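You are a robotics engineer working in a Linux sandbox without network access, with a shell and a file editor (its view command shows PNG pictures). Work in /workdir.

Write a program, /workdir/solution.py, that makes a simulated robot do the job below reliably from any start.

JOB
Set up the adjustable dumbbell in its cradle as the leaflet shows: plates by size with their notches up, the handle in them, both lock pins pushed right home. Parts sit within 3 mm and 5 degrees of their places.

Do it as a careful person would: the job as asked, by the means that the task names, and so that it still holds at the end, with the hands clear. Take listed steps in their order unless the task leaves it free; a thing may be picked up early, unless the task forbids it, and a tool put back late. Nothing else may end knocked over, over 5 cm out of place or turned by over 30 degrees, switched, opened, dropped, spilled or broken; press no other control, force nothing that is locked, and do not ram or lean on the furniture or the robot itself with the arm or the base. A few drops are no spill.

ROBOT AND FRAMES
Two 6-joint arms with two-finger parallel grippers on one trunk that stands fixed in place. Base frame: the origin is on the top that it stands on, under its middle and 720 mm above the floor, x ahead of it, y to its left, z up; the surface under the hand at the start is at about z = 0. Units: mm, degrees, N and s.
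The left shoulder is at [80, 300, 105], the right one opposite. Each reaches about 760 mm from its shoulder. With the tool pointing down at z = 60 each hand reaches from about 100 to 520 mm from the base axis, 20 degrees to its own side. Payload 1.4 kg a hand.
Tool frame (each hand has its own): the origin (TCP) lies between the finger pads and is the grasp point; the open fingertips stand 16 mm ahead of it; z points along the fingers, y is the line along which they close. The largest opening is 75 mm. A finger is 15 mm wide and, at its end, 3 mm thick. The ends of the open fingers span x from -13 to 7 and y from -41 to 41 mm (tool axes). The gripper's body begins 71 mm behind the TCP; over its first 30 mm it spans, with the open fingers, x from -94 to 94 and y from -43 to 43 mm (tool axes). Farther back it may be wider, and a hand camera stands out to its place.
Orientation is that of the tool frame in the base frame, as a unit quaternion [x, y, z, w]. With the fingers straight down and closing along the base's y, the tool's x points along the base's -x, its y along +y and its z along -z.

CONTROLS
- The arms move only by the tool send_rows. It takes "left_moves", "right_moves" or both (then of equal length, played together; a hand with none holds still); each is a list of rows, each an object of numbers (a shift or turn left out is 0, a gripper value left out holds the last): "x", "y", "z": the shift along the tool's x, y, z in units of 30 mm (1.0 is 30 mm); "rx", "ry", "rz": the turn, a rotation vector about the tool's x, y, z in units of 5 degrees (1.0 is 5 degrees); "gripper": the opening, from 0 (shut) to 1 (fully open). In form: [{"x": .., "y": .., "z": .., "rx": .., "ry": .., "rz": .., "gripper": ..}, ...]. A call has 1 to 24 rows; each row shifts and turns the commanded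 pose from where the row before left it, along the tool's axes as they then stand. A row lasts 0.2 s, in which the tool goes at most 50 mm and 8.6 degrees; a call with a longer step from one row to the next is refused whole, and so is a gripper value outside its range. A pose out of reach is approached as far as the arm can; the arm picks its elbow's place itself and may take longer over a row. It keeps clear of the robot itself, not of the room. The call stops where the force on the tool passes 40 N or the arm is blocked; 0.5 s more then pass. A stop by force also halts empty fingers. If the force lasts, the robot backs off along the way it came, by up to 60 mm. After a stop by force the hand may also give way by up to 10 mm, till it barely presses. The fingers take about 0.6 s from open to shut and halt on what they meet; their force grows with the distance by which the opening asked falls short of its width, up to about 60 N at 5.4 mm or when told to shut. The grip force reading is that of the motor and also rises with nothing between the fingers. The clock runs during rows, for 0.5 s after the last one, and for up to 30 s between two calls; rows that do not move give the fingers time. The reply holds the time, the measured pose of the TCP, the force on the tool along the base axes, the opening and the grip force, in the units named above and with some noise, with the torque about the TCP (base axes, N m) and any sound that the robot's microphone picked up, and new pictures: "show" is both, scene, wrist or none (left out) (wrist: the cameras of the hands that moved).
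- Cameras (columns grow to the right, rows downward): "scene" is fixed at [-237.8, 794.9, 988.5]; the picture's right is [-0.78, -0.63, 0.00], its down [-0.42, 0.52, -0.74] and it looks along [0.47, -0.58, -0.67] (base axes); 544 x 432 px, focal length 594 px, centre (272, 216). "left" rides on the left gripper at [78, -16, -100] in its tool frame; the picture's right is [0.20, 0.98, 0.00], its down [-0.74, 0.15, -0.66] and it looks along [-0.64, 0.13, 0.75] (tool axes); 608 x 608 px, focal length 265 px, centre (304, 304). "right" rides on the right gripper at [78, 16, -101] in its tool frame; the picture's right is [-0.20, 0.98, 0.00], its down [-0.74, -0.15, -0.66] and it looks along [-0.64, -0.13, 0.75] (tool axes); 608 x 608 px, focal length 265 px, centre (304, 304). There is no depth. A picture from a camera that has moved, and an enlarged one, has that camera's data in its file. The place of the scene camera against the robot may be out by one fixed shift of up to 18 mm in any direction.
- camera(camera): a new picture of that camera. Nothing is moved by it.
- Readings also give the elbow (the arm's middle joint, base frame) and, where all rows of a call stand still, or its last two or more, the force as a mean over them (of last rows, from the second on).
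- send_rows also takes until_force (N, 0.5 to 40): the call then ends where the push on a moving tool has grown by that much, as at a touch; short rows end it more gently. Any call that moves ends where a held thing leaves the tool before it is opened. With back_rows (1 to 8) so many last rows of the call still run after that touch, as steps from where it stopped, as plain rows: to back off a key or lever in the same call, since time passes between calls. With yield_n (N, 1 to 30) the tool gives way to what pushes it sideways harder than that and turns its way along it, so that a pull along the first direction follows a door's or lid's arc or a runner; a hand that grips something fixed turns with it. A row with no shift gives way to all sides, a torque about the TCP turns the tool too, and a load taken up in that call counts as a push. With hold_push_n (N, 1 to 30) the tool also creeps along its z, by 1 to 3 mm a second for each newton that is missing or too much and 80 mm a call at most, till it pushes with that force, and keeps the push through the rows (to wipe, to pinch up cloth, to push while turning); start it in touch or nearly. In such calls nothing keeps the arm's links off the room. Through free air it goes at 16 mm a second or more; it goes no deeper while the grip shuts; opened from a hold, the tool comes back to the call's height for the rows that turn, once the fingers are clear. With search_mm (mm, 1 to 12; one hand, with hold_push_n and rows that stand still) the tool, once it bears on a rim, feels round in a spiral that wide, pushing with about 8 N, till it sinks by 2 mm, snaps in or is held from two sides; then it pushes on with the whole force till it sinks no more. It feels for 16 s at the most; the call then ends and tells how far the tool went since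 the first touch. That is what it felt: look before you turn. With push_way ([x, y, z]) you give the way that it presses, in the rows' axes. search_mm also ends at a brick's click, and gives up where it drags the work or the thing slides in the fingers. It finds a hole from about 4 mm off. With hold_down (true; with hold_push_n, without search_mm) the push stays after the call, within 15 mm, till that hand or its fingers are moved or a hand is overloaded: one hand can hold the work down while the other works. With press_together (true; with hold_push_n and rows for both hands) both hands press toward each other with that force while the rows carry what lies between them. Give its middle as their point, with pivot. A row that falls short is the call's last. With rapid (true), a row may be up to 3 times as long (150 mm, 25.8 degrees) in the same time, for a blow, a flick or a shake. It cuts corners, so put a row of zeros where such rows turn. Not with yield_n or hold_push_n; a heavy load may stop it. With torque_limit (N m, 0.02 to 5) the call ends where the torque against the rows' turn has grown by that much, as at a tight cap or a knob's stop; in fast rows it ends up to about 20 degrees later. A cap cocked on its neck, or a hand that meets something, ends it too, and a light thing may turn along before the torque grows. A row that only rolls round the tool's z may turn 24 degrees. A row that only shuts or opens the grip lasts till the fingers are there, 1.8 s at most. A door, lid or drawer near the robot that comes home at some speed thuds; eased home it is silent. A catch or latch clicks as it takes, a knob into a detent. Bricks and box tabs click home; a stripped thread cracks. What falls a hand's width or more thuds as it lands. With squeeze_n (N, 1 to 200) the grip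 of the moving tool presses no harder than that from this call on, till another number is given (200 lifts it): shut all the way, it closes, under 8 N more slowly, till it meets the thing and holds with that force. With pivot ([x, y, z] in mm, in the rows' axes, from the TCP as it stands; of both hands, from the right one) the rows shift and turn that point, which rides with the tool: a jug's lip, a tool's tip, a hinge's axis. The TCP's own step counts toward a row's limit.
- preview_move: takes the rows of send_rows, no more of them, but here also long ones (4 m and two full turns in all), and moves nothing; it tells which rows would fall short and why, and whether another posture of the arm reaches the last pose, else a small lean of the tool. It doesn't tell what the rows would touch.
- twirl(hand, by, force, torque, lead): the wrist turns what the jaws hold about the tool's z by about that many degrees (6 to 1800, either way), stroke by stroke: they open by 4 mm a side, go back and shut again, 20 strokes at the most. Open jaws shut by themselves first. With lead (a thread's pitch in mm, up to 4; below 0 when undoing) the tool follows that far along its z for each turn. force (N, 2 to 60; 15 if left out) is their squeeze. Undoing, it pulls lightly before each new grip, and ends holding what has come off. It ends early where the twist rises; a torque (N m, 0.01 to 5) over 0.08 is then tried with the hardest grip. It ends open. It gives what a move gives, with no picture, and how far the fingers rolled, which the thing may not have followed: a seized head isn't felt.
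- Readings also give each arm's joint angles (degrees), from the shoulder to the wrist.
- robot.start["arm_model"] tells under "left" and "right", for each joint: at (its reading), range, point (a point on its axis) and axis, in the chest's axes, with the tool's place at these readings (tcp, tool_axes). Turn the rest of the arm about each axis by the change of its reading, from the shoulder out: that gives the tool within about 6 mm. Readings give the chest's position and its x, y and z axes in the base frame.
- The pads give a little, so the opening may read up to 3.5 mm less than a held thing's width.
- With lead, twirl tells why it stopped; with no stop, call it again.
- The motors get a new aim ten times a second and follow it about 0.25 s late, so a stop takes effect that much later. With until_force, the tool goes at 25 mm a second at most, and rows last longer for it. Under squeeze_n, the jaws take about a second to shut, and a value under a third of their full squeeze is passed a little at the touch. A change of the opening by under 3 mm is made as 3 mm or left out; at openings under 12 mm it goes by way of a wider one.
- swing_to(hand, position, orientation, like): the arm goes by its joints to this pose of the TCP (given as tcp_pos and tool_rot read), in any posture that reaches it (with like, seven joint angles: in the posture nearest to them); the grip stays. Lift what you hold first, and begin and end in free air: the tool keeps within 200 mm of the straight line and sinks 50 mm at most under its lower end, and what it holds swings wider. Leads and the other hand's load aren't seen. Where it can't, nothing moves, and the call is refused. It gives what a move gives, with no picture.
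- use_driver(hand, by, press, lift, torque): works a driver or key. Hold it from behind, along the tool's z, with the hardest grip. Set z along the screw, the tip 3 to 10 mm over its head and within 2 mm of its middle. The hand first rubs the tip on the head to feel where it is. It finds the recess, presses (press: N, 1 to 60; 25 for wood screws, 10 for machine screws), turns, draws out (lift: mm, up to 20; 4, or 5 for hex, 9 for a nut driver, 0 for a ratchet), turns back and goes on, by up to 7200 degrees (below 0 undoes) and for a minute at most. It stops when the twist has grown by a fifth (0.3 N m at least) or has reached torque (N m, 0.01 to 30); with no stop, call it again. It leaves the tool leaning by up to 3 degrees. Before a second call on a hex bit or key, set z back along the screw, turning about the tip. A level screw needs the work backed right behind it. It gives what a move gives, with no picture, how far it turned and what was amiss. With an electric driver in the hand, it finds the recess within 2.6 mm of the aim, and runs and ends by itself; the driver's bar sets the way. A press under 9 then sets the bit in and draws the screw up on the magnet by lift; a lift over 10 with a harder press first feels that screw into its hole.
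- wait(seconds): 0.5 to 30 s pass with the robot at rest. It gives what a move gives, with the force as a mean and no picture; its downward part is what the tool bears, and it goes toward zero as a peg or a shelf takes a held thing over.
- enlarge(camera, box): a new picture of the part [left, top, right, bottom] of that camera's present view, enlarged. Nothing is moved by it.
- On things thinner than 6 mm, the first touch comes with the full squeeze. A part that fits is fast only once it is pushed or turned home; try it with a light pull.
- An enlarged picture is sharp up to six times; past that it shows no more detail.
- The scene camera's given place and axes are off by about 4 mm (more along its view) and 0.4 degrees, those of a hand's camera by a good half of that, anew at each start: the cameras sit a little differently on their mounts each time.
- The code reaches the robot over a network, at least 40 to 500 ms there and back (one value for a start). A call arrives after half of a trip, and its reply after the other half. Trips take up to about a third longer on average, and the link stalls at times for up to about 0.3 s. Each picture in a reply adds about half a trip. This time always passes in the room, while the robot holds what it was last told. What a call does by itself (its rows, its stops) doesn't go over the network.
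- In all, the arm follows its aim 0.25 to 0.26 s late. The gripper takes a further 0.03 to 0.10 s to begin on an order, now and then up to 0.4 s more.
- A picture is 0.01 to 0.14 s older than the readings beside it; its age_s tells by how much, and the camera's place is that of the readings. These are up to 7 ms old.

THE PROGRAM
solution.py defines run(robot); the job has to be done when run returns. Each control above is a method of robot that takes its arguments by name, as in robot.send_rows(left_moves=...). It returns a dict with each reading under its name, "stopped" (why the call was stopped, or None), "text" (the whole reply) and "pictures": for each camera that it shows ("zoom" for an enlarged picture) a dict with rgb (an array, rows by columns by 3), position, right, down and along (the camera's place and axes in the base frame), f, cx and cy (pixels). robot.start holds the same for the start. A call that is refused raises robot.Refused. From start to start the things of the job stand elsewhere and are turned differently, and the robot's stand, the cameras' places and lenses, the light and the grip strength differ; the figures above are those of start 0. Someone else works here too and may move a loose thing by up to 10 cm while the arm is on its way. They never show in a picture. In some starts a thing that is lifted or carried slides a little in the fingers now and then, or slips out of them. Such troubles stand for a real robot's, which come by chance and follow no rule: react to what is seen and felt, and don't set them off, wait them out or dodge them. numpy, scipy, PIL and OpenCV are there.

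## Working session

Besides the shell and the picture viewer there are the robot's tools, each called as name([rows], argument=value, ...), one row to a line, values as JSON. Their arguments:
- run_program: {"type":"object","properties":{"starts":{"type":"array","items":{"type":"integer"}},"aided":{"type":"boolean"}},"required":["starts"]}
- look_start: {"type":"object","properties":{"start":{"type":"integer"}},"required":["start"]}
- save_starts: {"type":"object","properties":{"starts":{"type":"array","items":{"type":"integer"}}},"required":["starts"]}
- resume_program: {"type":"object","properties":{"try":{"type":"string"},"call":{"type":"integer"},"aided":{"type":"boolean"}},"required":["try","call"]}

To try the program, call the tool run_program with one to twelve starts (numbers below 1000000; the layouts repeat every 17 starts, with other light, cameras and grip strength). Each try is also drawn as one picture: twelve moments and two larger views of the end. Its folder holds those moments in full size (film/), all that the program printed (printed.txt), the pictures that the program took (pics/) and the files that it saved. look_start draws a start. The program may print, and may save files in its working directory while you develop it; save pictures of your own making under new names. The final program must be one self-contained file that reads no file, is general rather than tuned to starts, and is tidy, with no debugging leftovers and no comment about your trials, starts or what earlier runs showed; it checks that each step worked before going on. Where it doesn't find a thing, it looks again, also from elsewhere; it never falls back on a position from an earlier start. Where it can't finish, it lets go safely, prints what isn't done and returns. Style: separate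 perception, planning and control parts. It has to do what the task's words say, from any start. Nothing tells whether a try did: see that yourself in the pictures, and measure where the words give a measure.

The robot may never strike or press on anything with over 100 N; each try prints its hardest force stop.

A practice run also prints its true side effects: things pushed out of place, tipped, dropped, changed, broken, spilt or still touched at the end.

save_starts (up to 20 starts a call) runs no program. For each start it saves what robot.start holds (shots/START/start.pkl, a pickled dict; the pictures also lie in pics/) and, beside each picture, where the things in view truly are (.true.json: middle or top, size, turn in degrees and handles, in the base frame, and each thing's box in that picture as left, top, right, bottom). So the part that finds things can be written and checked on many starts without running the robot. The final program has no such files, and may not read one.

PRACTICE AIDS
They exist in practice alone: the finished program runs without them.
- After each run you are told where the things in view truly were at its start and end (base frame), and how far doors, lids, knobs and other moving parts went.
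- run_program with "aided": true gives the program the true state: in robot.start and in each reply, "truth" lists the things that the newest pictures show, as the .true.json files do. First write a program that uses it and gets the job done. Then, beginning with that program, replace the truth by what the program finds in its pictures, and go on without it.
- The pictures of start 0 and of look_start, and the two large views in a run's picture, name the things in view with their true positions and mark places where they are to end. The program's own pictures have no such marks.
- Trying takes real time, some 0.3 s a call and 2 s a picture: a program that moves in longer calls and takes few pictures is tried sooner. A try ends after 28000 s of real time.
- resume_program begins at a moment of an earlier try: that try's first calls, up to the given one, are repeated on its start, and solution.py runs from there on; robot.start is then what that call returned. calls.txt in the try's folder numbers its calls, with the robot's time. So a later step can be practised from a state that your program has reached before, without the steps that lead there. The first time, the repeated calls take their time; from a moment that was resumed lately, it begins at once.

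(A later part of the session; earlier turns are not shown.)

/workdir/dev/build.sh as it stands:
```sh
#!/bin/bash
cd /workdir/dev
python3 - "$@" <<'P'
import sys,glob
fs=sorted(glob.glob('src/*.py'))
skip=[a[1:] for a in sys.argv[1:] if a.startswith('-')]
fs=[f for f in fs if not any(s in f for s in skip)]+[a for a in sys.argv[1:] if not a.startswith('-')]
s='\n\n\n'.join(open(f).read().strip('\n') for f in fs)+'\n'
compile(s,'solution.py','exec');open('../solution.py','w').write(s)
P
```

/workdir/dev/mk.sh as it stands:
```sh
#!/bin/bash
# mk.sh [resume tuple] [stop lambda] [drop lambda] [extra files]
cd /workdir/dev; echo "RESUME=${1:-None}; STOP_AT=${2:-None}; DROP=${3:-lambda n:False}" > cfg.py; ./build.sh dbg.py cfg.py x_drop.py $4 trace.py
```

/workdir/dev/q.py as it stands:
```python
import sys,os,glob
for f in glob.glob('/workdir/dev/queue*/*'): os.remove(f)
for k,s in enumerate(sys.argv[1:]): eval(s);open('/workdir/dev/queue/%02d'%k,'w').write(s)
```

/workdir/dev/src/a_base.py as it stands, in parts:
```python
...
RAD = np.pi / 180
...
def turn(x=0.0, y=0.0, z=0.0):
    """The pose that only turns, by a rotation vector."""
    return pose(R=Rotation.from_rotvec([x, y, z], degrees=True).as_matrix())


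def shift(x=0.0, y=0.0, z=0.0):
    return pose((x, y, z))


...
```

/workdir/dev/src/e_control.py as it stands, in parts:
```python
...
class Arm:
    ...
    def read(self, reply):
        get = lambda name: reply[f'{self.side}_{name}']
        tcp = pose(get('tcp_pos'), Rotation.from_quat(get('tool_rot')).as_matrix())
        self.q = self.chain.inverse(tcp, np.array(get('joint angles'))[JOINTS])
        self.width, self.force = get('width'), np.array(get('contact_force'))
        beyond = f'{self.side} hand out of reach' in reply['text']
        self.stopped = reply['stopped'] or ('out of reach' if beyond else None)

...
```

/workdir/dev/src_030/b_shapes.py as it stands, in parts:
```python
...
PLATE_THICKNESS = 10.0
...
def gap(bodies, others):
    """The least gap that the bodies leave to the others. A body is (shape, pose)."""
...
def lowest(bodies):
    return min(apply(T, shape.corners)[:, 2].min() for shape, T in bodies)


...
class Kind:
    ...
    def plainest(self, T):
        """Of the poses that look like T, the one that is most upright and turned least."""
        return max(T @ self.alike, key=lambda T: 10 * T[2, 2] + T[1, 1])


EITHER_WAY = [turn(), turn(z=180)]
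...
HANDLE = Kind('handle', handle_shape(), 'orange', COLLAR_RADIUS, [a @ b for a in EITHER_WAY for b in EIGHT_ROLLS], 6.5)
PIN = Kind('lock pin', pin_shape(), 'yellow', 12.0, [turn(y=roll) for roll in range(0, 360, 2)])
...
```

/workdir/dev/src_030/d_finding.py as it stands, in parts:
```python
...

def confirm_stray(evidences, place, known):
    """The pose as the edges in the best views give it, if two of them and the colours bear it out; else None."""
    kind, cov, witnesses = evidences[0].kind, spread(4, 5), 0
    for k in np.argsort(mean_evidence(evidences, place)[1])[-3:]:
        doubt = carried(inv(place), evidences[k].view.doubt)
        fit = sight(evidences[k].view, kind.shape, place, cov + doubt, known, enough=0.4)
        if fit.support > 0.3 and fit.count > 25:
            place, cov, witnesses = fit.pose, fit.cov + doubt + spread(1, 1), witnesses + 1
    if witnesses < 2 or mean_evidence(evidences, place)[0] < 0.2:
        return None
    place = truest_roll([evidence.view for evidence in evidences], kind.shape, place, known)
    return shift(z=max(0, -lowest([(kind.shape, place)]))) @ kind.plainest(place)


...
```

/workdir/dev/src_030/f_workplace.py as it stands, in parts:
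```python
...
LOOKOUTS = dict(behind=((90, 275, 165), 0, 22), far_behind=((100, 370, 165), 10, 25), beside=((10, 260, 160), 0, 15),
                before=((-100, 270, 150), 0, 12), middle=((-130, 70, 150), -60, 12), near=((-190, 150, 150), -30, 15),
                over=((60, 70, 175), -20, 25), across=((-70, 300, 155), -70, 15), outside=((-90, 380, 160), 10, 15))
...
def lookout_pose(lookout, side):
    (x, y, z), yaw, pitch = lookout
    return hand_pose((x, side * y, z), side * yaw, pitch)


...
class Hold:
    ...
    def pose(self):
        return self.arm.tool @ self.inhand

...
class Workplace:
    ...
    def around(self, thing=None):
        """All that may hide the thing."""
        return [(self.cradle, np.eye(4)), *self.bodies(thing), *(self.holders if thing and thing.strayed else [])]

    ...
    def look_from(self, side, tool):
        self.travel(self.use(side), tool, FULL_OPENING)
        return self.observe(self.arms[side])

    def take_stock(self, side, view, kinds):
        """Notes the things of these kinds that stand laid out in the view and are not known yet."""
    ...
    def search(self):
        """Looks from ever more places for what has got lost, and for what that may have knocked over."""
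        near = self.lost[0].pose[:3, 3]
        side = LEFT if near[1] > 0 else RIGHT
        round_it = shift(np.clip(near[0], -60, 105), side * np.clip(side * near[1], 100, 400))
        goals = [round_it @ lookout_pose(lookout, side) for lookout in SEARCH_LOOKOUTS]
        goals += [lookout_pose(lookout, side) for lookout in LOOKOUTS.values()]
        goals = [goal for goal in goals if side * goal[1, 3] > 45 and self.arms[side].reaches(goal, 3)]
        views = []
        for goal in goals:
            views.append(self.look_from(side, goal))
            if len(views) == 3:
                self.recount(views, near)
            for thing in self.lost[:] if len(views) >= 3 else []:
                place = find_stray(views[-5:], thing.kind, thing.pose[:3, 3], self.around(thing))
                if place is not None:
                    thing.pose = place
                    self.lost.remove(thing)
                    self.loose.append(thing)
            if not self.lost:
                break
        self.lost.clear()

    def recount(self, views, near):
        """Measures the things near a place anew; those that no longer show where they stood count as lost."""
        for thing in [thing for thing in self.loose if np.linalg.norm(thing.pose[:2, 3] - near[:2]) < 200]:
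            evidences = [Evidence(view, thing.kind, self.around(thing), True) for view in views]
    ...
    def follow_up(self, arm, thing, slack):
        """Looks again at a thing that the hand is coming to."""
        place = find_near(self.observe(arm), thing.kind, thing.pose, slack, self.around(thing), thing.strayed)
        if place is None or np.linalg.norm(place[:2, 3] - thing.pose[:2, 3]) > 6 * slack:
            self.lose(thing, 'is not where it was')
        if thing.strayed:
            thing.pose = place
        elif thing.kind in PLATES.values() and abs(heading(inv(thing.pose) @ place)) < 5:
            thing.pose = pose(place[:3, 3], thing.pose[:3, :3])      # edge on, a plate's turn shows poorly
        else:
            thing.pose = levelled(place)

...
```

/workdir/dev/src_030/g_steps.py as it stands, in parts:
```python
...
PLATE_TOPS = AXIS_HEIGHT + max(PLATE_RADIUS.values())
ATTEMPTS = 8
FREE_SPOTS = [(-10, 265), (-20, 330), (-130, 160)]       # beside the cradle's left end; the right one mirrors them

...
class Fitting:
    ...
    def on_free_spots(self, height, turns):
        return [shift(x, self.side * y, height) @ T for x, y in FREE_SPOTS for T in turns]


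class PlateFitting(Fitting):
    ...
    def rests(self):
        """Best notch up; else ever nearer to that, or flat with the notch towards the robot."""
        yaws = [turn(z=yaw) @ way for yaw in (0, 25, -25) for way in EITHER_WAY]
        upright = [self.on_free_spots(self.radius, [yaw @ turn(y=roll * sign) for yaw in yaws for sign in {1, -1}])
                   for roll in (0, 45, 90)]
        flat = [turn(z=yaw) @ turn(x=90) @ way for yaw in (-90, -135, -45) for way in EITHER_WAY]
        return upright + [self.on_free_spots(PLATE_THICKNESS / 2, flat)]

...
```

```bash
cd /workdir/dev; export OMP_NUM_THREADS=1; python3 - <<'E'
p='src/d_finding.py';s=open(p).read()
s=s.replace('''def confirm_stray(evidences, place, known):''','''def settled(shape, place, known):
    """The nearest pose in which a thing rests on the bench by itself, if that is near and free; else the given one."""
    normals = ConvexHull(shape.corners).equations[:, :3] @ place[:3, :3].T
    lean = np.cross(normals[normals[:, 2].argmin()], [0, 0, -1]) / RAD
    rest = pose(place[:3, 3], (turn(*lean) @ place)[:3, :3])
    rest = shift(z=-lowest([(shape, rest)])) @ rest
    if np.linalg.norm(lean) < 13 and abs(rest[2, 3] - place[2, 3]) < 8 and gap([(shape, rest)], known) > -1:
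        return rest
    return shift(z=max(0, -lowest([(shape, place)]))) @ place


def confirm_stray(evidences, place, known):''')
s=s.replace('''    return shift(z=max(0, -lowest([(kind.shape, place)]))) @ kind.plainest(place)
''','''    return settled(kind.blocks, kind.plainest(place), known)
''')
open(p,'w').write(s)
p='src/f_workplace.py';s=open(p).read()
s=s.replace('''        self.lost.clear()

''','''        self.lost.clear()
        for name in ('before', 'middle'):         # what else lies there decides where a thing can be put down
            self.take_stock(side, self.look_from(side, lookout_pose(LOOKOUTS[name], side)), [HANDLE, PIN])

''')
s=s.replace('''        if thing.strayed:
            thing.pose = place
''','''        if thing.strayed:
            thing.pose = settled(thing.kind.blocks, place, self.around(thing))
''')
open(p,'w').write(s)
p='src/g_steps.py';s=open(p).read()
s=s.replace("ATTEMPTS = 8","ATTEMPTS = 12")
s=s.replace("FREE_SPOTS = [(-10, 265), (-20, 330), (-130, 160)]       # beside","FREE_SPOTS = [(-10, 265), (-20, 330), (-130, 160), (-40, 390)]       # beside")
s=s.replace('''        upright = [self.on_free_spots(self.radius, [yaw @ turn(y=roll * sign) for yaw in yaws for sign in {1, -1}])
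                   for roll in (0, 45, 90)]
        flat = [turn(z=yaw) @ turn(x=90) @ way for yaw in (-90, -135, -45) for way in EITHER_WAY]
        return upright + [self.on_free_spots(PLATE_THICKNESS / 2, flat)]''','''        upright = [self.on_free_spots(self.radius, [yaw @ turn(y=roll * sign) for yaw in yaws for sign in (1, -1)])
                   for roll in (0, 45, 90, 135, 180)]
        flat = [turn(z=yaw) @ turn(x=90) @ way for yaw in (-90, -135, -45, 180, 0) for way in EITHER_WAY]
        return [*upright[:3], self.on_free_spots(PLATE_THICKNESS / 2, flat), *upright[3:]]''')
open(p,'w').write(s)
E
grep -n "^==" ../runs/029_start401/log.txt | tail -8; grep -n "^==" ../runs/029_start403/log.txt | tail -5; grep -n "^==" ../runs/029_start410/log.txt | tail -5;  sed -n '/== lay the handle/,/== push the right/p' ../runs/029_start401/log.txt | cut -c1-150 | head -60
```

```text
273:== seat a black plate in slot 2 of the left end call 198 t None real 429
310:== seat a black plate in slot 1 of the left end call 226 t None real 536
342:== seat a black plate in slot 2 of the right end call 250 t None real 626
370:== seat a black plate in slot 1 of the right end call 272 t None real 701
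402:== lay the handle in the plates call 296 t None real 801
458:== push the left lock pin home call 332 t None real 971
505:== push the right lock pin home call 373 t None real 1088
553:== clear call 416 t None real 1206
374:== seat a black plate in slot 1 of the right end call 272 t None real 733
403:== lay the handle in the plates call 294 t None real 814
467:== push the left lock pin home call 336 t None real 1080
514:== push the right lock pin home call 377 t None real 1182
562:== clear call 420 t None real 1282
374:== seat a black plate in slot 1 of the right end call 274 t None real 747
406:== lay the handle in the plates call 298 t None real 845
462:== push the left lock pin home call 334 t None real 1044
509:== push the right lock pin home call 375 t None real 1147
557:== clear call 418 t None real 1254
== lay the handle in the plates call 296 t None real 801
  go 297 r [-132.  -73.  166.] err [-1.6 -1.6  1.1  0.2 -0.1 -0.3] F [1.6 1.2 0.4] w 74.9 
  orient 298 r 0.59 1740 
  sight 298 orange 0.69 372 [-153.5    8.5   39.2    0.4    0.2   14.8] true-est [-0.5 -1.5  0.8] y105.0 t0
 found handle [[-154.0, 9.0, 39.0, 0.0, 0.0, 15.0]]
  go 299 r [-154.    8.  142.] err [-1.6  0.1  0.5  0.3  0.  -0.3] F [0.9 0.6 1.6] w 60.0 
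  orient 300 r 0.66 891 
  sight 300 orange 0.61 324 [-153.7    7.8   39.2    0.5   -0.1   14.9] true-est [-0.3 -0.8  0.8] y105.0 t0
  go 301 r [-154.    7.   92.] err [-0.3 -0.7 -1.3 -0.4  0.2  0.2] F [0.  0.7 1.5] w 60.0 
  orient 302 r 0.62 812 
  sight 302 orange 0.59 280 [-154.1    6.9   40.3    0.     0.4   14.8] true-est [ 0.1  0.1 -0.3] y105.0 t0
  go 303 r [-155.    6.   43.] err [-1.9 -0.4 -0.6 -0.1  0.2  0.4] F [ 0.3 -0.8  0.4] w 60.0 
  grip 304 0 26.9 
  go 305 r [-155.    6.  171.] err [ 2.5  1.9  1.9  0.8 -0.4  0.1] F [-0.1 -1.9 -8.2] w 26.9 
  orient 306 r 0.72 382 
  sight 306 orange 0.60 152 [-153.1    8.9  170.9    1.2   -0.9   15. ] true-est [-0.9  1.1 -0.9] y105.0 t1
  go 307 l [ -4. 244. 227.] err [ 3.5  1.1 -1.8  0.6 -0.3  0.3] F [-0.3 -0.9 -1. ] w 74.9 
  go 308 r [ -1.  -1. 171.] err [ 1.1 -0.4  1.9 -0.2 -0.2 -0.3] F [-0.4 -2.4 -6.8] w 26.9 
  orient 309 r 0.60 381 
  sight 309 orange 0.59 148 [  0.8   0.8 170.6   0.   -0.3  -0.3] true-est [-0.8  0.2  0.4] y90.0 t0
  orient 310 l 0.65 1191 
  sight 310 orange 0.64 179 [ -0.2  -0.4 170.2   0.   -0.4  -0.2] true-est [0.2 1.4 0.8] y90.0 t0
  go 311 r [  0.  -1. 165.] err [ 0.9 -0.4 -2.7 -0.2  0.  -0.2] F [ 0.9  2.1 -5.1] w 26.9 
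  orient 312 r 0.57 351 
  sight 312 orange 0.59 156 [  0.7   0.5 160.   -0.2  -0.1  -0.2] true-est [-0.7 -0.5  1. ] y90.0 t1
  orient 313 l 0.67 1084 
  sight 313 orange 0.62 193 [ -0.2  -0.7 159.9  -0.2   0.   -0.2] true-est [0.2 0.7 1.1] y90.0 t1
  go 314 r [  0.  -1. 145.] err [ 0.5 -0.6 -1.8 -0.3  0.3 -0.2] F [ 0.9  2.1 -5.2] w 26.9 
  orient 315 r 0.65 303 
  sight 315 orange 0.61 156 [  0.7   0.3 141.1  -0.3  -0.   -0.3] true-est [-0.7 -0.3  0.9] y90.0 t1
  orient 316 l 0.68 1021 
  sight 316 orange 0.63 189 [ -0.1  -0.6 141.3  -0.2   0.1  -0.3] true-est [0.1 0.6 0.7] y90.0 t1
  go 317 r [  0.  -1. 130.] err [ 0.3 -0.5 -1.1  0.1  0.   0. ] F [ 0.6  1.6 -4.6] w 26.9 
  orient 318 r 0.64 301 
  sight 318 orange 0.63 156 [  0.3   0.2 127.9   0.1  -0.2   0.1] true-est [-0.3 -1.2  1.1] y90.0 t0
  orient 319 l 0.67 1008 
  sight 319 orange 0.59 186 [ -0.6  -1.  128.2   0.2  -0.3  -0.1] true-est [ 0.6 -0.   0.8] y90.0 t0
  go 320 r [ 0. -1. 94.] err [-0.1  0.5  3.1  0.3 -0.2  0.1] F [ 0.3  0.5 -5. ] w 26.9 
  orient 321 r 0.60 237 
  sight 321 orange 0.64 121 [ 0.7  0.5 96.7  0.5 -0.6  0. ] true-est [-0.7 -0.5  1.3] y90.0 t0
  orient 322 l 0.70 975 
  sight 322 orange 0.53 184 [-0.1 -0.2 96.9  0.4 -0.5  0. ] true-est [0.1 0.2 1.1] y90.0 t0
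  go 323 r [ 0. -1. 73.] err [ 0.4  0.5  3.5  0.4 -0.3  0. ] F [ 0.4  0.  -4.2] w 26.9 
  orient 324 r 0.54 229 
  sight 324 orange 0.62 111 [ 1.2  0.2 75.7  0.3 -0.6 -0. ] true-est [-1.2 -0.2  1.3] y90.0 t0
  orient 325 l 0.64 1049 
  sight 325 orange 0.55 149 [ 0.2 -0.3 75.8  0.2 -0.6  0.1] true-est [-0.2  0.3  0.2] y90.0 t0
  go 326 r [-0. -1. 60.] err [ 0.4 -0.1  3.4  0.2 -0.3  0.2] F [-0.1  0.4 -1.8] w 26.9 
  orient 327 r 0.53 216 
  sight 327 orange 0.71 80 [ 0.6 -0.2 61.3  0.4 -0.8 -0.3] true-est [-0.6  0.2  1.7] y90.0 t0
  orient 328 l 0.59 1142 
  sight 328 orange 0.50 121 [-0.1 -0.8 61.2  0.5 -0.8 -0.1] true-est [0.1 0.8 1.8] y90.0 t0
  grip 330 45 44.9 
  go 331 r [ -1.   0. 162.] err [-0.5 -2.3 -1.5 -0.6  0.4  0.1] F [-0.9 -2.7 -2.1] w 44.9 
  orient 332 r 0.56 578 
  sight 332 orange 0.64 258 [ 0.7  0.9 60.9  0.4 -0.3  0.2] true-est [-0.7 -0.9  1.1] y90.0 t0
== push the left lock pin home call 332 t None real 971
  go 333 r [ -29. -181.  236.] err [-0.2 -1.1  2.3  0.5  0.4  0.4] F [0.  0.  1.2] w 74.9 
  orient 334 r 0.53 705 
  go 335 l [-103.  270.  166.] err [-0.5  2.5  0.1  0.5 -0.2 -0.1] F [0.9 0.9 0.8] w 74.9 
```

```bash
cd /workdir/dev; grep -l "slipped" ../runs/*/printed.txt | wc -l; grep -h -o "the [a-z ]* slipped" ../runs/*/printed.txt | sort | uniq -c; python3 q.py "{'handle':('drop',(0,0,40,4,0,3)),'left lock':('drop',(0,0,22,5,0,0)),'right lock':('late',(70,172,8,0,0,0))}"; ./mk.sh "('029_start401',296)"; ls -la ../solution.py
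```

```text
9
      6 the black plate slipped
      4 the blue plate slipped
      2 the handle slipped
      4 the red plate slipped
-rw-r--r-- 1 agent agent 101023 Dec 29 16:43 ../solution.py
```

resume_program(try="029_start401", call=296, aided=true)

```text
start 401: the program ran to its end; ended at 1651 s after 423 calls; force stops 0; side effects: none; picture: runs/031_start401/film.png
truly, at the start (base frame, mm): large weight plate middle [455.0, 312.0, 57.0], turned -90.0 degrees; large weight plate middle [455.0, 198.0, 57.0], turned -90.0 degrees; medium weight plate middle [455.0, 350.0, 51.0], turned -90.0 degrees; medium weight plate middle [455.0, 236.0, 51.0], turned -90.0 degrees; small weight plate middle [455.0, 160.0, 45.0], turned -90.0 degrees; small weight plate middle [455.0, 274.0, 45.0], turned -90.0 degrees; lock pin middle [230.0, 268.0, 12.0], turned -1.0 degrees; large weight plate middle [455.0, -390.0, 57.0], turned -90.0 degrees; large weight plate middle [455.0, -276.0, 57.0], turned -90.0 degrees; medium weight plate middle [455.0, -238.0, 51.0], turned -90.0 degrees; medium weight plate middle [455.0, -352.0, 51.0], turned -90.0 degrees; small weight plate middle [455.0, -200.0, 45.0], turned -90.0 degrees; small weight plate middle [455.0, -314.0, 45.0], turned -90.0 degrees; lock pin middle [230.0, -308.0, 12.0], turned -179.0 degrees; dumbbell handle middle [196.0, -13.0, 40.0], turned 105.0 degrees; steel handle weight middle [230.0, 495.0, 50.0], turned -90.0 degrees
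truly, at the end (base frame, mm): large weight plate middle [349.0, 64.0, 62.0], turned -90.0 degrees; large weight plate middle [350.0, 77.0, 62.0], turned -90.0 degrees; medium weight plate middle [350.0, 91.0, 62.0], turned -90.0 degrees; medium weight plate middle [350.0, 105.0, 62.0], turned -90.0 degrees; small weight plate middle [350.0, 133.0, 62.0], turned -90.0 degrees; small weight plate middle [350.0, 119.0, 62.0], turned -90.0 degrees; lock pin middle [351.0, 114.0, 36.0], turned 177.0 degrees; large weight plate middle [350.0, -104.0, 62.0], turned -90.0 degrees; large weight plate middle [350.0, -117.0, 62.0], turned -90.0 degrees; medium weight plate middle [350.0, -145.0, 62.0], turned -90.0 degrees; medium weight plate middle [350.0, -131.0, 62.0], turned -90.0 degrees; small weight plate middle [349.0, -173.0, 62.0], turned -90.0 degrees; small weight plate middle [349.0, -159.0, 62.0], turned -90.0 degrees; lock pin middle [230.0, -308.0, 12.0], turned -179.0 degrees; dumbbell handle middle [350.0, -20.0, 62.0], turned 90.0 degrees; dumbbell leaflet middle [622.0, -37.0, 133.0], turned -88.0 degrees
Trouble: the handle was dropped on purpose.
Trouble: the lock pin was dropped on purpose.
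Trouble: the pin has turned in the fingers.
Trouble: the lock pin does not show at its place.
Trouble: the lock pin is not where it was.
Trouble: the lock pin does not show at its place.
Trouble: the lock pin was missed by the grip.
Trouble: the lock pin does not show at its place.
Trouble: the lock pin does not show at its place.
Trouble: the lock pin is not where it was.
Trouble: the lock pin does not show at its place.
Trouble: the lock pin is not where it was.
Trouble: the lock pin does not show at its place.
Not done: push the left lock pin home; push the right lock pin home.
```

```bash
cd /workdir/dev; grep -v "orient" ../runs/031_start401/log.txt | sed -e 's/array(//g; s/  */ /g; s/\[ /[/g' | cut -c1-150 | sed -n '/left lock/,$p' | head -150
```

```text
SCENARIO {'handle': ('drop', (0, 0, 40, 4, 0, 3)), 'left lock': ('drop', (0, 0, 22, 5, 0, 0)), 'right lock': ('late', (70, 172, 8, 0, 0, 0))}
== lay the handle in the plates call 296 t None real 378
 go 297 r [-132. -73. 166.] err [-0.4 -1.1 1.5 0.4 -0.2 -0.2] F [0. 0.7 -0.3] w 74.9 
 sight 298 orange 0.68 372 [-153.6 8.5 39.1 0.5 0.2 14.8] true-est [-0.4 -1.5 0.9] y105.0 t0
 found handle [[-154.0, 9.0, 39.0, 0.0, 0.0, 15.0]]
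 go 299 r [-154. 8. 142.] err [-2.1 -0.3 0.3 -0.2 -0.1 -0. ] F [0.3 1. -0.1] w 60.0 
 sight 300 orange 0.61 329 [-153.7 7.1 39.5 0.5 -0.2 14.9] true-est [-0.3 -0.1 0.5] y105.0 t0
 go 301 r [-154. 6. 92.] err [-1.1 -1.3 -1.2 -0.3 0.2 -0.3] F [0.3 0.3 0.3] w 60.0 
 sight 302 orange 0.58 289 [-153.7 7.3 40.4 -0. 0. 14.9] true-est [-0.3 -0.3 -0.4] y105.0 t0
 go 303 r [-154. 7. 43.] err [-0.4 -0.4 -0.6 0.1 0.2 0.1] F [-0.3 -0.2 1.5] w 60.0 
 grip 304 0 26.9 
 go 305 r [-154. 6. 81.] err [2.5 4.2 3.2 1. -0.8 -0.3] F [-0.3 1.5 -5.4] w 26.9 
DROP 305 [-151. 11. 84. 5. -0. 18.]
 grip 306 40 39.8 
TROUBLE 307 the handle was dropped on purpose
== lay the handle in the plates call 307 t 543.3 real 399
 go 308 r [-149. 14. 166.] err [-0.4 -1.8 -2.6 -0.9 0.4 0.3] F [0.6 0. -1. ] w 39.8 
 go 309 r [-29. -181. 236.] err [-0.1 -1.8 1.5 0.3 0.1 0.5] F [0.3 1. -0.3] w 74.9 
 go 311 l [-86. 100. 180.] err [-0.4 -1.7 -1.1 -0.1 -0.8 -0.1] F [-0.2 0.7 0. ] w 74.9 
 go 313 l [-65. 155. 180.] err [0.6 -0.3 -0. 0.3 -0.3 0.3] F [0.7 -1.8 0.5] w 74.9 
 go 315 l [-11. 100. 190.] err [0.3 -0.5 0.2 -0.2 0. -0.1] F [-1.6 0.5 -1.4] w 74.9 
 stray 316 handle 3 None
 go 317 l [-175. 100. 175.] err [-0.5 1.1 0.6 0. -0.1 -0.2] F [-0.4 -1. 0.2] w 74.9 
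 sight 318 orange 0.00 0 [-210.4 -0.6 41.2 115.2 24. -115.3] true-est [0.4 0.6 -1.2] y112.0 t90
 sight 318 orange 0.85 110 [-210.9 -0.9 39.4 116. 22.9 -114.3] true-est [0.9 0.9 0.6] y112.0 t90
 sight 318 orange 0.72 188 [-210.2 0.6 40.1 115.5 22.4 -114.8] true-est [0.2 -0.6 -0.1] y112.0 t90
 stray 318 handle 4 ([-210.2, 0.6, 40. , -0. , -0. , 22.1]), 'normal', [-0.38, 0.93, -0. ]), 'up', [-0., -0., 1.]), 'true-est [0.2 -0.6 -0. ] y112.0 t
 go 319 l [-103. 270. 166.] err [2.9 1.5 -0.2 -0.1 0.2 -0.4] F [-0.5 -0.4 -1.4] w 74.9 
 found handle []
 sight 320 yellow 0.51 140 [-117.5 325. 11.9 0. -0. -0.9] true-est [-1.9 0. 0.1] y-1.0 t90
 found lock pin [[-117.0, 325.0, 12.0, 0.0, -0.0, -1.0]]
 go 321 l [-132. 73. 166.] err [-3. -0.1 -0.1 -0. 0.2 0.3] F [-0.5 2.2 -0.5] w 74.9 
 found handle []
 found lock pin []
 go 323 l [-29. 181. 236.] err [-0.7 1.2 2.3 0.1 -0.2 -0.2] F [-0.1 -1.5 0.9] w 74.9 
 go 325 r [-211. -0. 143.] err [-4.3 0.8 0.5 0.4 -0.5 -0.2] F [0. 0.6 0.5] w 60.0 
 sight 326 orange 0.61 329 [-210.1 0.7 38.9 1. -1.1 22.4] true-est [0.1 -0.7 1.1] y112.0 t90
 go 327 r [-211. -0. 93.] err [-0.3 -0.4 -2. -0.1 -0.4 -0.1] F [-0.1 0. 0.3] w 60.0 
 sight 328 orange 0.59 278 [-210.4 -0.6 40.1 0.6 0. 22.5] true-est [0.4 0.6 -0.1] y112.0 t90
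 go 329 r [-211. -1. 43.] err [-0.6 -0.2 -1.4 0. 0.2 -0.1] F [-0.3 0.7 1.2] w 60.0 
 grip 330 0 26.9 
 go 331 r [-210. -1. 169.] err [2.4 1.3 1.4 1. -0.2 0.4] F [-0.3 -1.8 -7. ] w 26.9 
 sight 332 orange 0.54 149 [-210.1 0.7 170.5 1.7 -0.7 22.9] true-est [-0.9 1.3 -0.5] y113.0 t90
 go 333 l [-4. 244. 227.] err [3. 0.3 -1.7 0.5 0.2 -0.1] F [-1.1 0.6 -1.7] w 74.9 
 go 334 r [-0. -1. 169.] err [-0.6 -0.3 1.2 -0.1 -0.1 0.2] F [-1.1 -2.8 -7.3] w 26.9 
 sight 335 orange 0.58 153 [-1. 0.7 170.3 -0.4 0. 0.3] true-est [-1. 0.3 -0.3] y90.0 t90
 sight 336 orange 0.66 188 [-1.8 -0.5 169.8 -0.3 0.1 0.2] true-est [-0.2 0.5 1.2] y90.0 t90
 go 337 r [1. -0. 163.] err [0.3 -0.7 -3.1 -0.2 0.3 0.2] F [0.7 1.7 -5. ] w 26.9 
 sight 338 orange 0.60 154 [0.3 0.6 160.1 -0.3 0.2 0.1] true-est [-0.3 -0.6 -0.1] y90.0 t90
 sight 339 orange 0.62 198 [-0.4 -0.6 159.7 -0.3 0.2 0.1] true-est [0.4 0.6 0.3] y90.0 t90
 go 340 r [1. -0. 143.] err [1.1 0.3 -0.9 0. 0.2 0.1] F [1.1 1.9 -4.9] w 26.9 
 sight 341 orange 0.62 154 [0.8 1. 142.3 -0. -0.1 -0. ] true-est [-0.8 -0. 0.7] y90.0 t90
 sight 342 orange 0.61 193 [0.1 0.1 142.4 0.1 -0. -0.1] true-est [-0.1 0.9 0.6] y90.0 t90
 go 343 r [1. -0. 129.] err [0.4 1.2 0.2 -0. 0.2 -0. ] F [0.5 1.4 -5.7] w 26.9 
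 sight 344 orange 0.64 154 [0.9 0.9 129.2 -0.1 -0.1 -0. ] true-est [-0.9 -0.9 0.8] y90.0 t90
 sight 345 orange 0.59 188 [-0.2 -0.3 129.4 -0. -0.2 -0.3] true-est [0.2 0.3 0.6] y90.0 t90
 go 346 r [1. -0. 93.] err [0.2 0.5 0.1 0.3 0.1 -0. ] F [1.1 1.3 -4.9] w 26.9 
 sight 347 orange 0.65 128 [0.9 1. 93.5 0.3 -0.1 0.1] true-est [-0.9 -0. 1.5] y90.0 t90
 sight 348 orange 0.52 186 [0.2 0.1 93.7 0.2 -0.1 0.1] true-est [-0.2 0.9 0.3] y90.0 t90
 go 349 r [0. -1. 92.] err [0.7 0.2 -0.1 0.1 0. 0. ] F [0.4 0.9 -4.9] w 26.9 
 sight 350 orange 0.66 127 [0.9 1.2 92.3 0.2 -0.2 -0.1] true-est [-0.9 -0.2 0.7] y90.0 t90
 sight 351 orange 0.52 184 [-0.1 0.1 92.6 0.2 -0.2 -0. ] true-est [0.1 0.9 0.4] y90.0 t90
 go 352 r [1. -1. 91.] err [0.8 0.5 0.2 0.3 -0. 0.1] F [0.6 1.1 -4.5] w 26.9 
 sight 353 orange 0.64 127 [0.9 1.2 90.4 0.2 -0.3 -0.1] true-est [-0.9 -0.2 0.6] y90.0 t90
 sight 354 orange 0.52 179 [-0. 0.1 90.7 0.2 -0.3 0. ] true-est [0. 0.9 0.3] y90.0 t90
 go 355 r [0. -1. 90.] err [1.2 0.4 0.1 0.2 -0.1 0.1] F [0. -1. -6.6] w 26.9 
 sight 356 orange 0.64 126 [0.9 1.1 90.3 0.1 -0.3 -0.1] true-est [-0.9 -0.1 0.7] y90.0 t90
 sight 357 orange 0.51 180 [0.1 0. 90.6 0.1 -0.3 0.1] true-est [-0.1 1. 0.4] y90.0 t90
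 go 358 r [0. -1. 72.] err [0.2 -0.2 2.7 0.1 -0.3 0.1] F [0.8 1.2 -5.6] w 26.9 
 sight 359 orange 0.64 108 [1. 0.2 75. 0.4 -0.8 0. ] true-est [-1. -0.2 1. ] y90.0 t91
 sight 360 orange 0.57 152 [0.1 -0.3 75. 0.3 -0.8 0.1] true-est [-0.1 0.3 1. ] y90.0 t91
 go 361 r [0. -1. 58.] err [0.8 -0.4 3.3 0.2 -0.3 -0. ] F [-1.6 -0.4 -4.2] w 26.9 
 sight 362 orange 0.71 82 [0.6 -0.7 61.3 0.2 -0.8 -0.4] true-est [-0.6 0.7 1.7] y90.0 t90
 sight 363 orange 0.45 124 [-0.2 -1.2 61.3 0.2 -0.8 -0.1] true-est [0.2 1.2 1.7] y90.0 t90
 grip 365 45 44.9 
 go 366 r [-1. -1. 160.] err [-2. -4.4 -1.2 -0.9 0.7 -0.2] F [-0.7 -1.4 -1. ] w 44.9 
 sight 367 orange 0.64 257 [0.7 0.2 61.2 0.4 -0.9 0.1] true-est [-0.7 -0.2 0.8] y90.0 t90
== push the left lock pin home call 367 t None real 563
 go 368 r [-29. -181. 236.] err [-1.3 -0.6 1.6 0.1 0.5 -0. ] F [0.1 0.8 0.3] w 74.9 
 go 371 l [-117. 347. 111.] err [0.2 -0.2 -2.4 0.4 0.3 -0.4] F [-0.2 0.7 0.3] w 49.9 
 sight 372 yellow 0.52 132 [-122. 322.8 11.2 0.2 0. -0.2] true-est [2.1 2.1 0.9] y-1.0 t90
 go 373 l [-122. 345. 65.] err [0.5 -0.5 -1.1 0.4 0.2 -0.8] F [0.1 -0.2 0.2] w 49.9 
 sight 374 yellow 0.49 131 [-121.6 324.3 11.9 -0.2 0. 0.3] true-est [1.4 0.7 0. ] y-1.0 t90
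 go 375 l [-122. 346. 36.] err [-1.2 0. 1.3 -0.1 -0. 0.2] F [-0.4 -0.7 0.9] w 49.9 
 sight 376 yellow 0.52 130 [-121.3 325.5 13.5 -0.3 0. 0.2] true-est [1.2 -0.5 -1.7] y-1.0 t90
 go 377 l [-121. 347. 23.] err [-0.6 0. -0.4 0. 0. 0. ] F [0.2 -0.9 -0.1] w 49.9 
 grip 378 0 22.6 
 go 379 l [-123. 346. 45.] err [2. 2.4 -0.6 0.4 -0.2 0.4] F [-0.4 0.8 -0.8] w 22.6 
DROP 379 [-119. 328. 35. 5. -0. 1.]
 grip 380 34 33.6 
TROUBLE 381 the lock pin was dropped on purpose
== push the left lock pin home call 381 t 706.2 real 584
 go 382 l [-121. 348. 159.] err [-0.1 0.5 0.9 7.8 -10.4 4.2] F [0.3 -0.2 -0.5] w 33.6 
 go 383 l [-86. 328. 180.] err [-0.4 -1.1 -1. -0.4 -0.4 -0.3] F [-0.7 -0.1 -0.2] w 74.9 
 go 385 l [-65. 383. 180.] err [1.2 -0.1 -0.9 -0.1 0.6 -0.1] F [-0.1 -1.1 -0.8] w 74.9 
 go 387 l [-65. 273. 180.] err [-1.6 0.2 -0.1 -0.1 -0.2 -0.3] F [0.5 -0.8 0.5] w 74.9 
 sight 388 yellow 0.57 108 [-126.3 325. 14.7 -9.3 -33. -9.5] true-est [-1.3 -1. -0.7] y162.0 t96
 sight 388 yellow 0.50 58 [-126.6 324.4 14.7 -9.8 -32.8 -9.2] true-est [-1.1 -0.3 -1. ] y162.0 t96
 sight 388 yellow 0.33 136 [-126.5 324.3 14.4 -9.3 -33.5 -9.2] true-est [-1.2 -0.2 -0.4] y162.0 t96
 stray 388 lock pin 3 ([-126.5, 324.3, 11.9, -0. , 0. , -11.4]), 'normal', [0.2 , 0.98, -0. ]), 'up', [0., 0., 1.]), 'true-est [-1.2 -0. 6.1] y162.0 t
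 go 389 l [-103. 270. 166.] err [0.1 1.9 -0.3 -0.1 -0.3 0.5] F [0.5 0.2 0.2] w 74.9 
 found handle []
 found lock pin []
 go 391 l [-132. 73. 166.] err [-3.6 -0.1 -0.6 0.1 0.3 0.1] F [-1. 0.4 -0.5] w 74.9 
 found handle []
 found lock pin []
 go 394 l [-122. 345. 111.] err [2.2 2.4 0.5 0.6 -0.3 -0.4] F [0.2 0.2 -0.4] w 49.9 
 sight 395 yellow 0.46 131 [-129.7 322.6 12. -0.7 0.2 -13.5] true-est [3.3 1.4 5.5] y162.0 t96
 go 396 l [-125. 344. 66.] err [-0.8 1.4 -1.4 -0. 0.2 -0.3] F [-0.5 0.1 0.1] w 49.9 
 sight 397 yellow 0.49 130 [-129. 322.3 12.3 -0.7 0.2 -13.9] true-est [2.9 1.6 5.2] y162.0 t96
 go 398 l [-124. 343. 36.] err [-1. -0.7 -0.4 0. 0.3 0.1] F [0.1 -0.1 1.2] w 49.9 
 sight 399 yellow 0.50 131 [-130.1 323.6 11.8 -0.4 -0.1 -12.9] true-est [3.4 0.5 6. ] y162.0 t96
 go 400 l [-125. 345. 21.] err [0.1 0.8 -0.5 0. -0.3 -0.3] F [0.7 0.3 0.8] w 49.9 
 grip 401 0 22.1 
 go 402 l [-125. 346. 69.] err [3.1 0.3 -0.5 0.6 -0.7 0.1] F [1.1 1. -1.1] w 22.1 
 go 403 l [-122. 346. 163.] err [-1. 0. -0.8 12.2 -15.9 6.8] F [0.2 0. -0.3] w 22.1 
 go 404 l [-70. 352. 73.] err [-1.8 1.1 -1.5 -0. 0.3 -0.1] F [-0.2 0.3 0.6] w 22.1 
 go 405 l [-70. 352. 53.] err [-0.3 -2.5 -1.3 -0.2 0.6 -0.1] F [-0.3 -0.5 0.5] w 22.1 
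 sight 406 yellow 0.74 124 [-69.5 327.6 43.4 -0.7 0.5 -1.2] true-est [3.3 1.4 6.2] y172.0 t97
 sight 406 yellow 0.82 124 [-69. 327.2 45.7 -9.2 0.6 -0.7] true-est [2.4 1.3 -1.6] y172.0 t97
 plan 1 grasp [-0. 22. 9. 115. -115. 24.] 23.8 tool [-69. 350. 51. 107. -108. 33.] rest [-10. 330. 12. 0. 0. 0.]
 go 407 l [-69. 350. 163.] err [-0.3 1.5 1.7 4.6 -7.9 4.9] F [0. -0.2 -2.2] w 22.1 
 go 408 l [-10. 352. 66.] err [-1.1 0.7 -0.9 -0.3 -0.1 -0. ] F [-0.1 -0.6 -0.4] w 22.1 
 sight 409 yellow 0.82 123 [-10. 331.5 53.1 2.6 0.6 -0. ] true-est [3. -0.6 2.6] y-176.0 t86
 go 410 l [-10. 352. 43.] err [-0.6 -1.6 -0.3 0.3 0.3 -0.2] F [-0.5 0.4 0.1] w 22.1 
 sight 411 yellow 0.80 123 [-9.3 329.2 31.3 0.5 0.3 -0.2] true-est [2.4 -1.2 2. ] y-179.0 t88
 go 412 l [-10. 352. 31.] err [-0.7 -0.2 -0.1 0. 0.4 0.2] F [-0.1 -0.8 -0.3] w 22.1 
 go 413 l [-10. 352. 19.] err [0.2 -0.4 0.5 -0.4 -0.2 0.1] F [-0.6 -1. 2.1] w 22.1 
 grip 415 50 49.9 
 go 416 l [-11. 369. 56.] err [1.3 -0.4 0.6 -0.2 -0.6 0.2] F [0.6 -0.2 -0.9] w 49.9 
TROUBLE 416 the pin has turned in the fingers
== push the left lock pin home call 416 t 783.9 real 646
 go 417 l [-9. 369. 160.] err [1.4 0.1 2.7 1.2 -2.6 1.6] F [1.3 1.9 -0.2] w 49.9 
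 go 418 l [-10. 351. 111.] err [-1.2 -0.9 -1.1 -0.2 0.3 -0.5] F [-0.8 -0.9 0.9] w 49.9 
 sight 419 yellow 0.53 131 [-2.9 327. 11.7 0.3 -0.1 0.6] true-est [-3.5 1. -2.6] y-176.0 t85
 go 420 l [-3. 349. 66.] err [-1.5 -1.1 -1.3 0.1 -0.1 -0.3] F [-0.3 0.1 0.3] w 49.9 
 sight 421 yellow 0.40 131 [-3. 327.1 11.6 -0. -0.1 1.4] true-est [-3.9 0.9 -2.6] y-176.0 t85
 go 422 l [-3. 349. 36.] err [-0.1 -0.1 0.5 -0.1 -0. 0.2] F [0.2 -0.4 2.1] w 49.9 
 sight 423 yellow 0.50 131 [-4.4 328.8 11.3 -0.1 0.3 1. ] true-est [-2.3 -0.8 -2.4] y-176.0 t85
 go 424 l [-5. 350. 21.] err [-0.2 -0.5 -0.3 -0.2 -0.1 0.1] F [0.1 -0.6 -0.2] w 49.9 
 grip 425 0 22.3 
 go 426 l [-5. 350. 69.] err [2.4 -0.2 -0. 0.2 -0.2 -0. ] F [-0.2 -0.6 -1.6] w 22.3 
 go 427 l [-3. 350. 163.] err [-0.4 0.6 0.2 2.2 -4.3 3.2] F [0.2 0.2 -2.1] w 22.3 
 go 428 l [-70. 351. 73.] err [-0.6 2.1 -0.9 -0.1 -0.1 0.1] F [-0.3 0.3 -0.8] w 22.3 
 go 429 l [-70. 351. 53.] err [0. -1.4 -0.3 -0.1 -0.1 -0.1] F [0. 0.4 1.2] w 22.3 
 sight 430 yellow 0.79 124 [-69. 327.8 42.7 0.4 -0.2 0.2] true-est [-0.1 1.2 -1.4] y-175.0 t85
 sight 430 yellow 0.89 124 [-69.2 328.2 42. 3.7 -0.1 -0.1] true-est [0.2 0.7 1.4] y-175.0 t85
 go 431 l [0. 291. 67.] err [-0.3 0.7 -0.1 0.4 -0.3 -0.3] F [-1.5 -0.7 -0.5] w 22.3 
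 go 433 l [0. 288. 45.] err [-2.2 -0.8 -1. -0. 0.3 0.3] F [-0.5 -0.2 -0.5] w 22.3 
 sight 434 dark_red 0.78 86 [0. 157.8 35.9 -0. 0. 0. ] 
```

View /workdir/runs/031_start401/film.png

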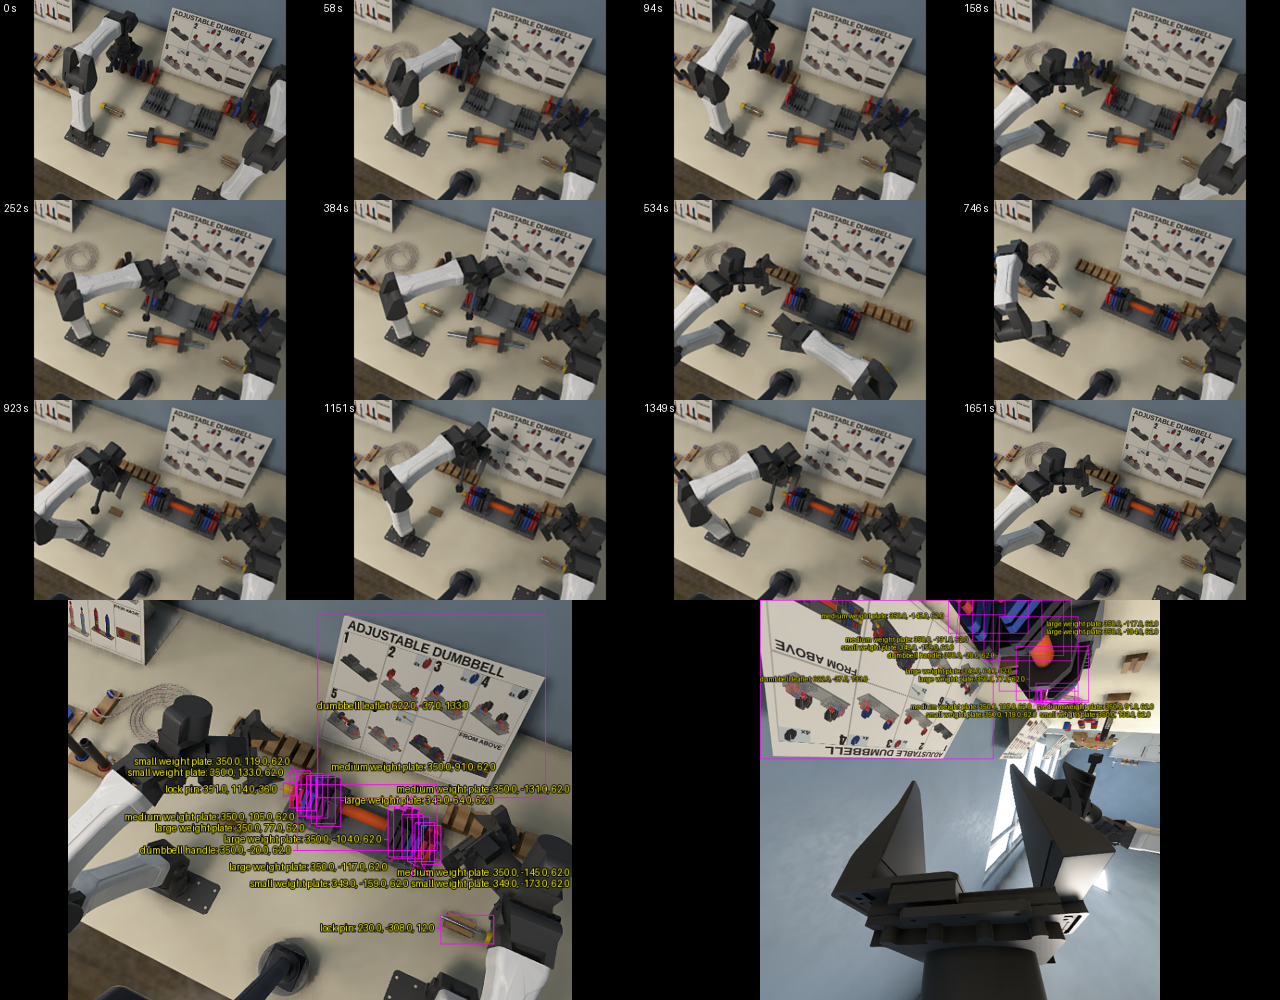

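```bash
cd /workdir/dev; grep -v "orient" ../runs/031_start401/log.txt | sed -e 's/array(//g; s/  */ /g; s/\[ /[/g' | cut -c1-150 | sed -n '/sight 434/,$p' | head -75
```

```text
 sight 434 dark_red 0.78 86 [0. 157.8 35.9 -0. 0. 0. ] 
 go 435 l [4. 296. 67.] err [1.6 0.2 1.2 -0. -0.1 0.2] F [0.7 -0.1 -0.5] w 22.3 
 go 437 l [1. 282. 52.] err [-1.8 -0. -0.3 -0.2 0.3 -0.1] F [0.8 0.7 -0.6] w 22.3 
 sight 438 dark_red 0.78 62 [0. 157.8 36. -0. 0. -0. ] 
 go 439 l [3. 296. 67.] err [2.3 -0.3 1.8 -0.1 -0.5 0.2] F [-0.7 -0.4 -1.8] w 22.3 
 go 441 l [1. 282. 52.] err [0.7 -0.8 0.6 -0.2 -0.1 0. ] F [0.9 0.7 -0.5] w 22.3 
 sight 442 dark_red 0.89 56 [0.1 157.8 35.9 0. 0. -0. ] 
 go 443 l [4. 296. 67.] err [2.2 0.9 2. 0.2 -0.6 0.1] F [-0.4 -0.6 -1.1] w 22.1 
 go 445 l [1. 282. 52.] err [0.4 -0.1 0.7 -0.1 -0.3 0.1] F [-0.6 0. 0.6] w 22.1 
 sight 446 dark_red 0.83 60 [0. 157.8 35.9 0. 0. -0. ] 
 go 447 l [0. 266. 45.] err [-0.5 0.7 -0.3 0. 0.2 -0.1] F [0.9 0.9 0.7] w 22.1 
 go 449 l [0. 236. 45.] err [-1.3 0.5 -0.1 0.3 0.2 -0.2] F [1. 0.9 -0.4] w 22.1 
 go 451 l [0. 206. 45.] err [-1.3 1.9 -0.7 0.6 0.4 0.1] F [0. 2.1 -1.9] w 22.3 
 go 453 l [0. 182. 45.] err [-2.4 9.1 -1.8 1. 0.9 0.5] F [-0.2 8. -0.4] w 22.3 
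 grip 456 50 50.4 
 go 457 l [-2. 238. 55.] err [0.3 -0.2 3.5 -0.6 -0.1 -0.1] F [-1.3 -0.8 -0.3] w 50.4 
 grip 458 0 0.0 
 go 459 l [0. 218. 45.] err [-0.9 -1.5 1. -0.4 -0.1 0.2] F [1.8 0.2 0.5] w 0.0 
 go 461 l [0. 195. 45.] err [2.8 10. -4.6 2.6 0.1 0.9] F [1.8 4.6 -0.7] w 0.0 
 go 462 l [0. 195. 45.] err [5.8 7. -2.6 1.9 -1.2 0.5] F [0.5 16.6 -0.5] w 0.0 
 go 463 l [6. 247. 55.] err [0.5 1.2 -0.9 0.6 0.3 -0.4] F [-1.3 -0.5 0.6] w 0.0 
 sight 464 yellow 0.56 42 [0.3 170.7 35.8 -0. -0. -0. ] true-est [0.8 0.3 0.2] y178.0 t91
 grip 465 0 0.0 
 go 466 l [0. 220. 45.] err [0.3 1. 2.1 0.2 -0.3 0.1] F [0.7 0.6 0. ] w 0.0 
 go 468 l [0. 195. 45.] err [3.8 9.7 -4. 1.8 -0.7 1.4] F [1.3 6.6 0.2] w 0.0 
 go 469 l [0. 195. 45.] err [6.5 6.9 -1.8 1.3 -1.2 0.4] F [0. 15.8 -1.2] w 0.0 
 go 470 l [7. 247. 55.] err [0.6 1.3 -1.1 0.6 -0.1 -0.2] F [-1.1 -1.3 -0.3] w 0.0 
 sight 471 yellow 0.45 42 [0.9 170.6 35.8 -0. -0. -0.1] true-est [0.2 0.4 0.2] y178.0 t91
 grip 472 0 0.0 
 go 473 l [0. 220. 45.] err [-0.4 -0.4 0.7 -0.2 -0.4 0. ] F [-0.2 1.1 0.3] w 0.0 
 go 475 l [0. 195. 45.] err [3.2 9.8 -3.3 1.7 -0.3 1.3] F [0.8 6.6 0.1] w 0.0 
 go 476 l [0. 195. 45.] err [7.2 7. -0.2 1.2 -1.2 0.5] F [-0.4 17.6 -0.4] w 0.0 
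 go 477 l [7. 247. 57.] err [1.3 0.8 -0.6 0.5 -0.1 -0.3] F [0.3 -1.4 -0.6] w 0.0 
 sight 478 yellow 0.05 38 [0. 157.7 36. -0. 0. -0. ] true-est [1. 13.3 0. ] y178.0 t91
TROUBLE 478 the lock pin does not show at its place
== push the left lock pin home call 478 t None real 761
 go 479 l [10. 247. 159.] err [-0.1 -1.4 -0.3 -0. 0.1 0.1] F [-0.2 0.5 -0.5] w 0.0 
 go 480 l [-26. 158. 180.] err [-2.6 -0.6 0.9 -1.2 0.5 -0.1] F [1.5 -0.1 0.2] w 74.9 
 go 482 l [-5. 212. 180.] err [0.1 0.3 -0.5 0.1 -0.1 0.2] F [-0.2 0.2 0.7] w 74.9 
 go 484 l [49. 158. 190.] err [-0.5 -2.5 0.1 -0.1 -0.1 -0.2] F [-2. 1. -2.3] w 74.9 
 sight 485 yellow 0.39 74 [-3.9 175.8 43.1 34.9 145.1 -72.6] true-est [22.2 -22. -33.1] y178.0 t91
 sight 485 yellow 0.37 99 [-3.7 175.8 43.1 34.5 145.1 -72.6] true-est [21.9 -21.9 -33.1] y178.0 t91
 sight 485 yellow 0.33 36 [-3.9 175.6 42.9 34.3 145. -72.7] true-est [22. -21.7 -33. ] y178.0 t91
 stray 485 lock pin 3 ([-3.9, 175.6, 42.9, -42.7, 16.3, -38.8]), 'normal', [0.46, 0.54, -0.7 ]), 'up', [0.47, 0.53, 0.71]), 'true-est [22. -21.7 -33. 
 go 486 l [-103. 270. 166.] err [-0.7 1.1 0.5 0.3 -0.3 0. ] F [0.9 -0.3 0.7] w 74.9 
 found handle []
 found lock pin []
 go 488 l [-132. 73. 166.] err [-2.4 1.1 -0.4 0.1 0.3 0.2] F [-0.7 1.3 -0.6] w 74.9 
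 found handle []
 found lock pin []
 plan 3 grasp [-0. 8. 10. -122. 122. 11.] 23.8 tool [4. 185. 44. 61. -134. 19.] rest [-10. 330. 12. 0. 0. 0.]
 go 490 l [16. 198. 139.] err [-1.9 0.4 -2.8 -0.8 -8. 4.8] F [-0.2 -0.3 0.2] w 45.1 
TROUBLE 491 the lock pin is not where it was
== push the left lock pin home call 491 t None real 805
 go 492 l [16. 199. 162.] err [5.8 0.5 -0.4 -0.9 -5.3 2.8] F [1.1 -0.4 -0.3] w 45.1 
 go 493 l [-30. 176. 180.] err [-1.6 1.2 0.3 -0.5 -0. 0.1] F [0.9 0.3 0.1] w 74.9 
 go 495 l [-8. 230. 180.] err [0. 1.2 -0.7 -0. 0.1 -0.2] F [0.5 -0.5 1.5] w 74.9 
 go 497 l [-8. 121. 180.] err [-2.6 -0.2 -0.2 -1.3 -1.6 -1.2] F [1.5 -0.1 0.1] w 74.9 
 sight 498 yellow 0.60 40 [2.9 169.8 29.6 15.2 26.6 12.6] true-est [-7.4 -0.9 17.5] y178.0 t91
 sight 498 yellow 0.31 52 [3.1 170.2 30.7 14.9 26.3 12.9] true-est [-7.8 -1.4 16.2] y178.0 t91
 sight 498 yellow 0.00 0 [3.1 170.2 30.7 14.9 26.3 12.9] true-est [-7.8 -1.4 16.2] y178.0 t91
 sight 498 yellow 0.54 41 [7.4 172.1 32.3 -9.5 94. 37.8] true-est [-23.7 -7.6 15.6] y178.0 t91
 sight 498 yellow 0.27 58 [8.1 170.8 30.6 -10.1 94. 37. ] true-est [-24.4 -6.1 16.8] y178.0 t91
 sight 498 yellow 0.00 0 [7.4 172.1 32.3 -9.5 94. 37.8] true-est [-23.7 -7.6 15.6] y178.0 t91
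 stray 498 lock pin 3 None
 go 499 l [45. 176. 190.] err [0.5 -0.7 -0.3 -0.1 0.3 0.1] F [-0.6 0.2 0.4] w 74.9 
 sight 500 yellow 0.34 34 [-5.7 169.9 33.5 24.6 73.1 -29.3] true-est [28.2 -5.8 3.3] y178.0 t91
 sight 500 yellow 0.17 13 [-5.4 169.7 33.3 23.9 73.2 -27.8] true-est [27.2 -5.1 3.7] y178.0 t91
 sight 500 yellow 0.23 81 [-6.1 170.2 32.3 26.9 72.2 -30.7] true-est [29.8 -7. 5.2] y178.0 t91
 sight 500 yellow 0.24 53 [11. 171.6 31.9 33.5 -26.3 42.5] true-est [-37.2 -15.6 16.2] y178.0 t91
 sight 500 yellow 0.00 0 [10.4 173.9 31.9 32.9 -26.9 43.9] true-est [-37.2 -18.3 15.5] y178.0 t91
 sight 500 yellow 0.27 52 [6.9 172.3 30.9 32.1 -27.9 47.1] true-est [-35. -17.8 15.2] y178.0 t91
 sight 500 yellow 0.33 79 [15.2 178.2 28.2 -50.3 90.4 72.7] true-est [-48.1 -36. 20.2] y178.0 t91
 sight 500 yellow 0.00 0 [15.2 178.2 28.2 -50.3 90.4 72.7] true-est [-48.1 -36. 20.2] y178.0 t91
 sight 500 yellow 0.18 88 [14.7 178.9 29.2 -50. 90.7 72.8] true-est [-47.5 -36.7 19.5] y178.0 t91
```

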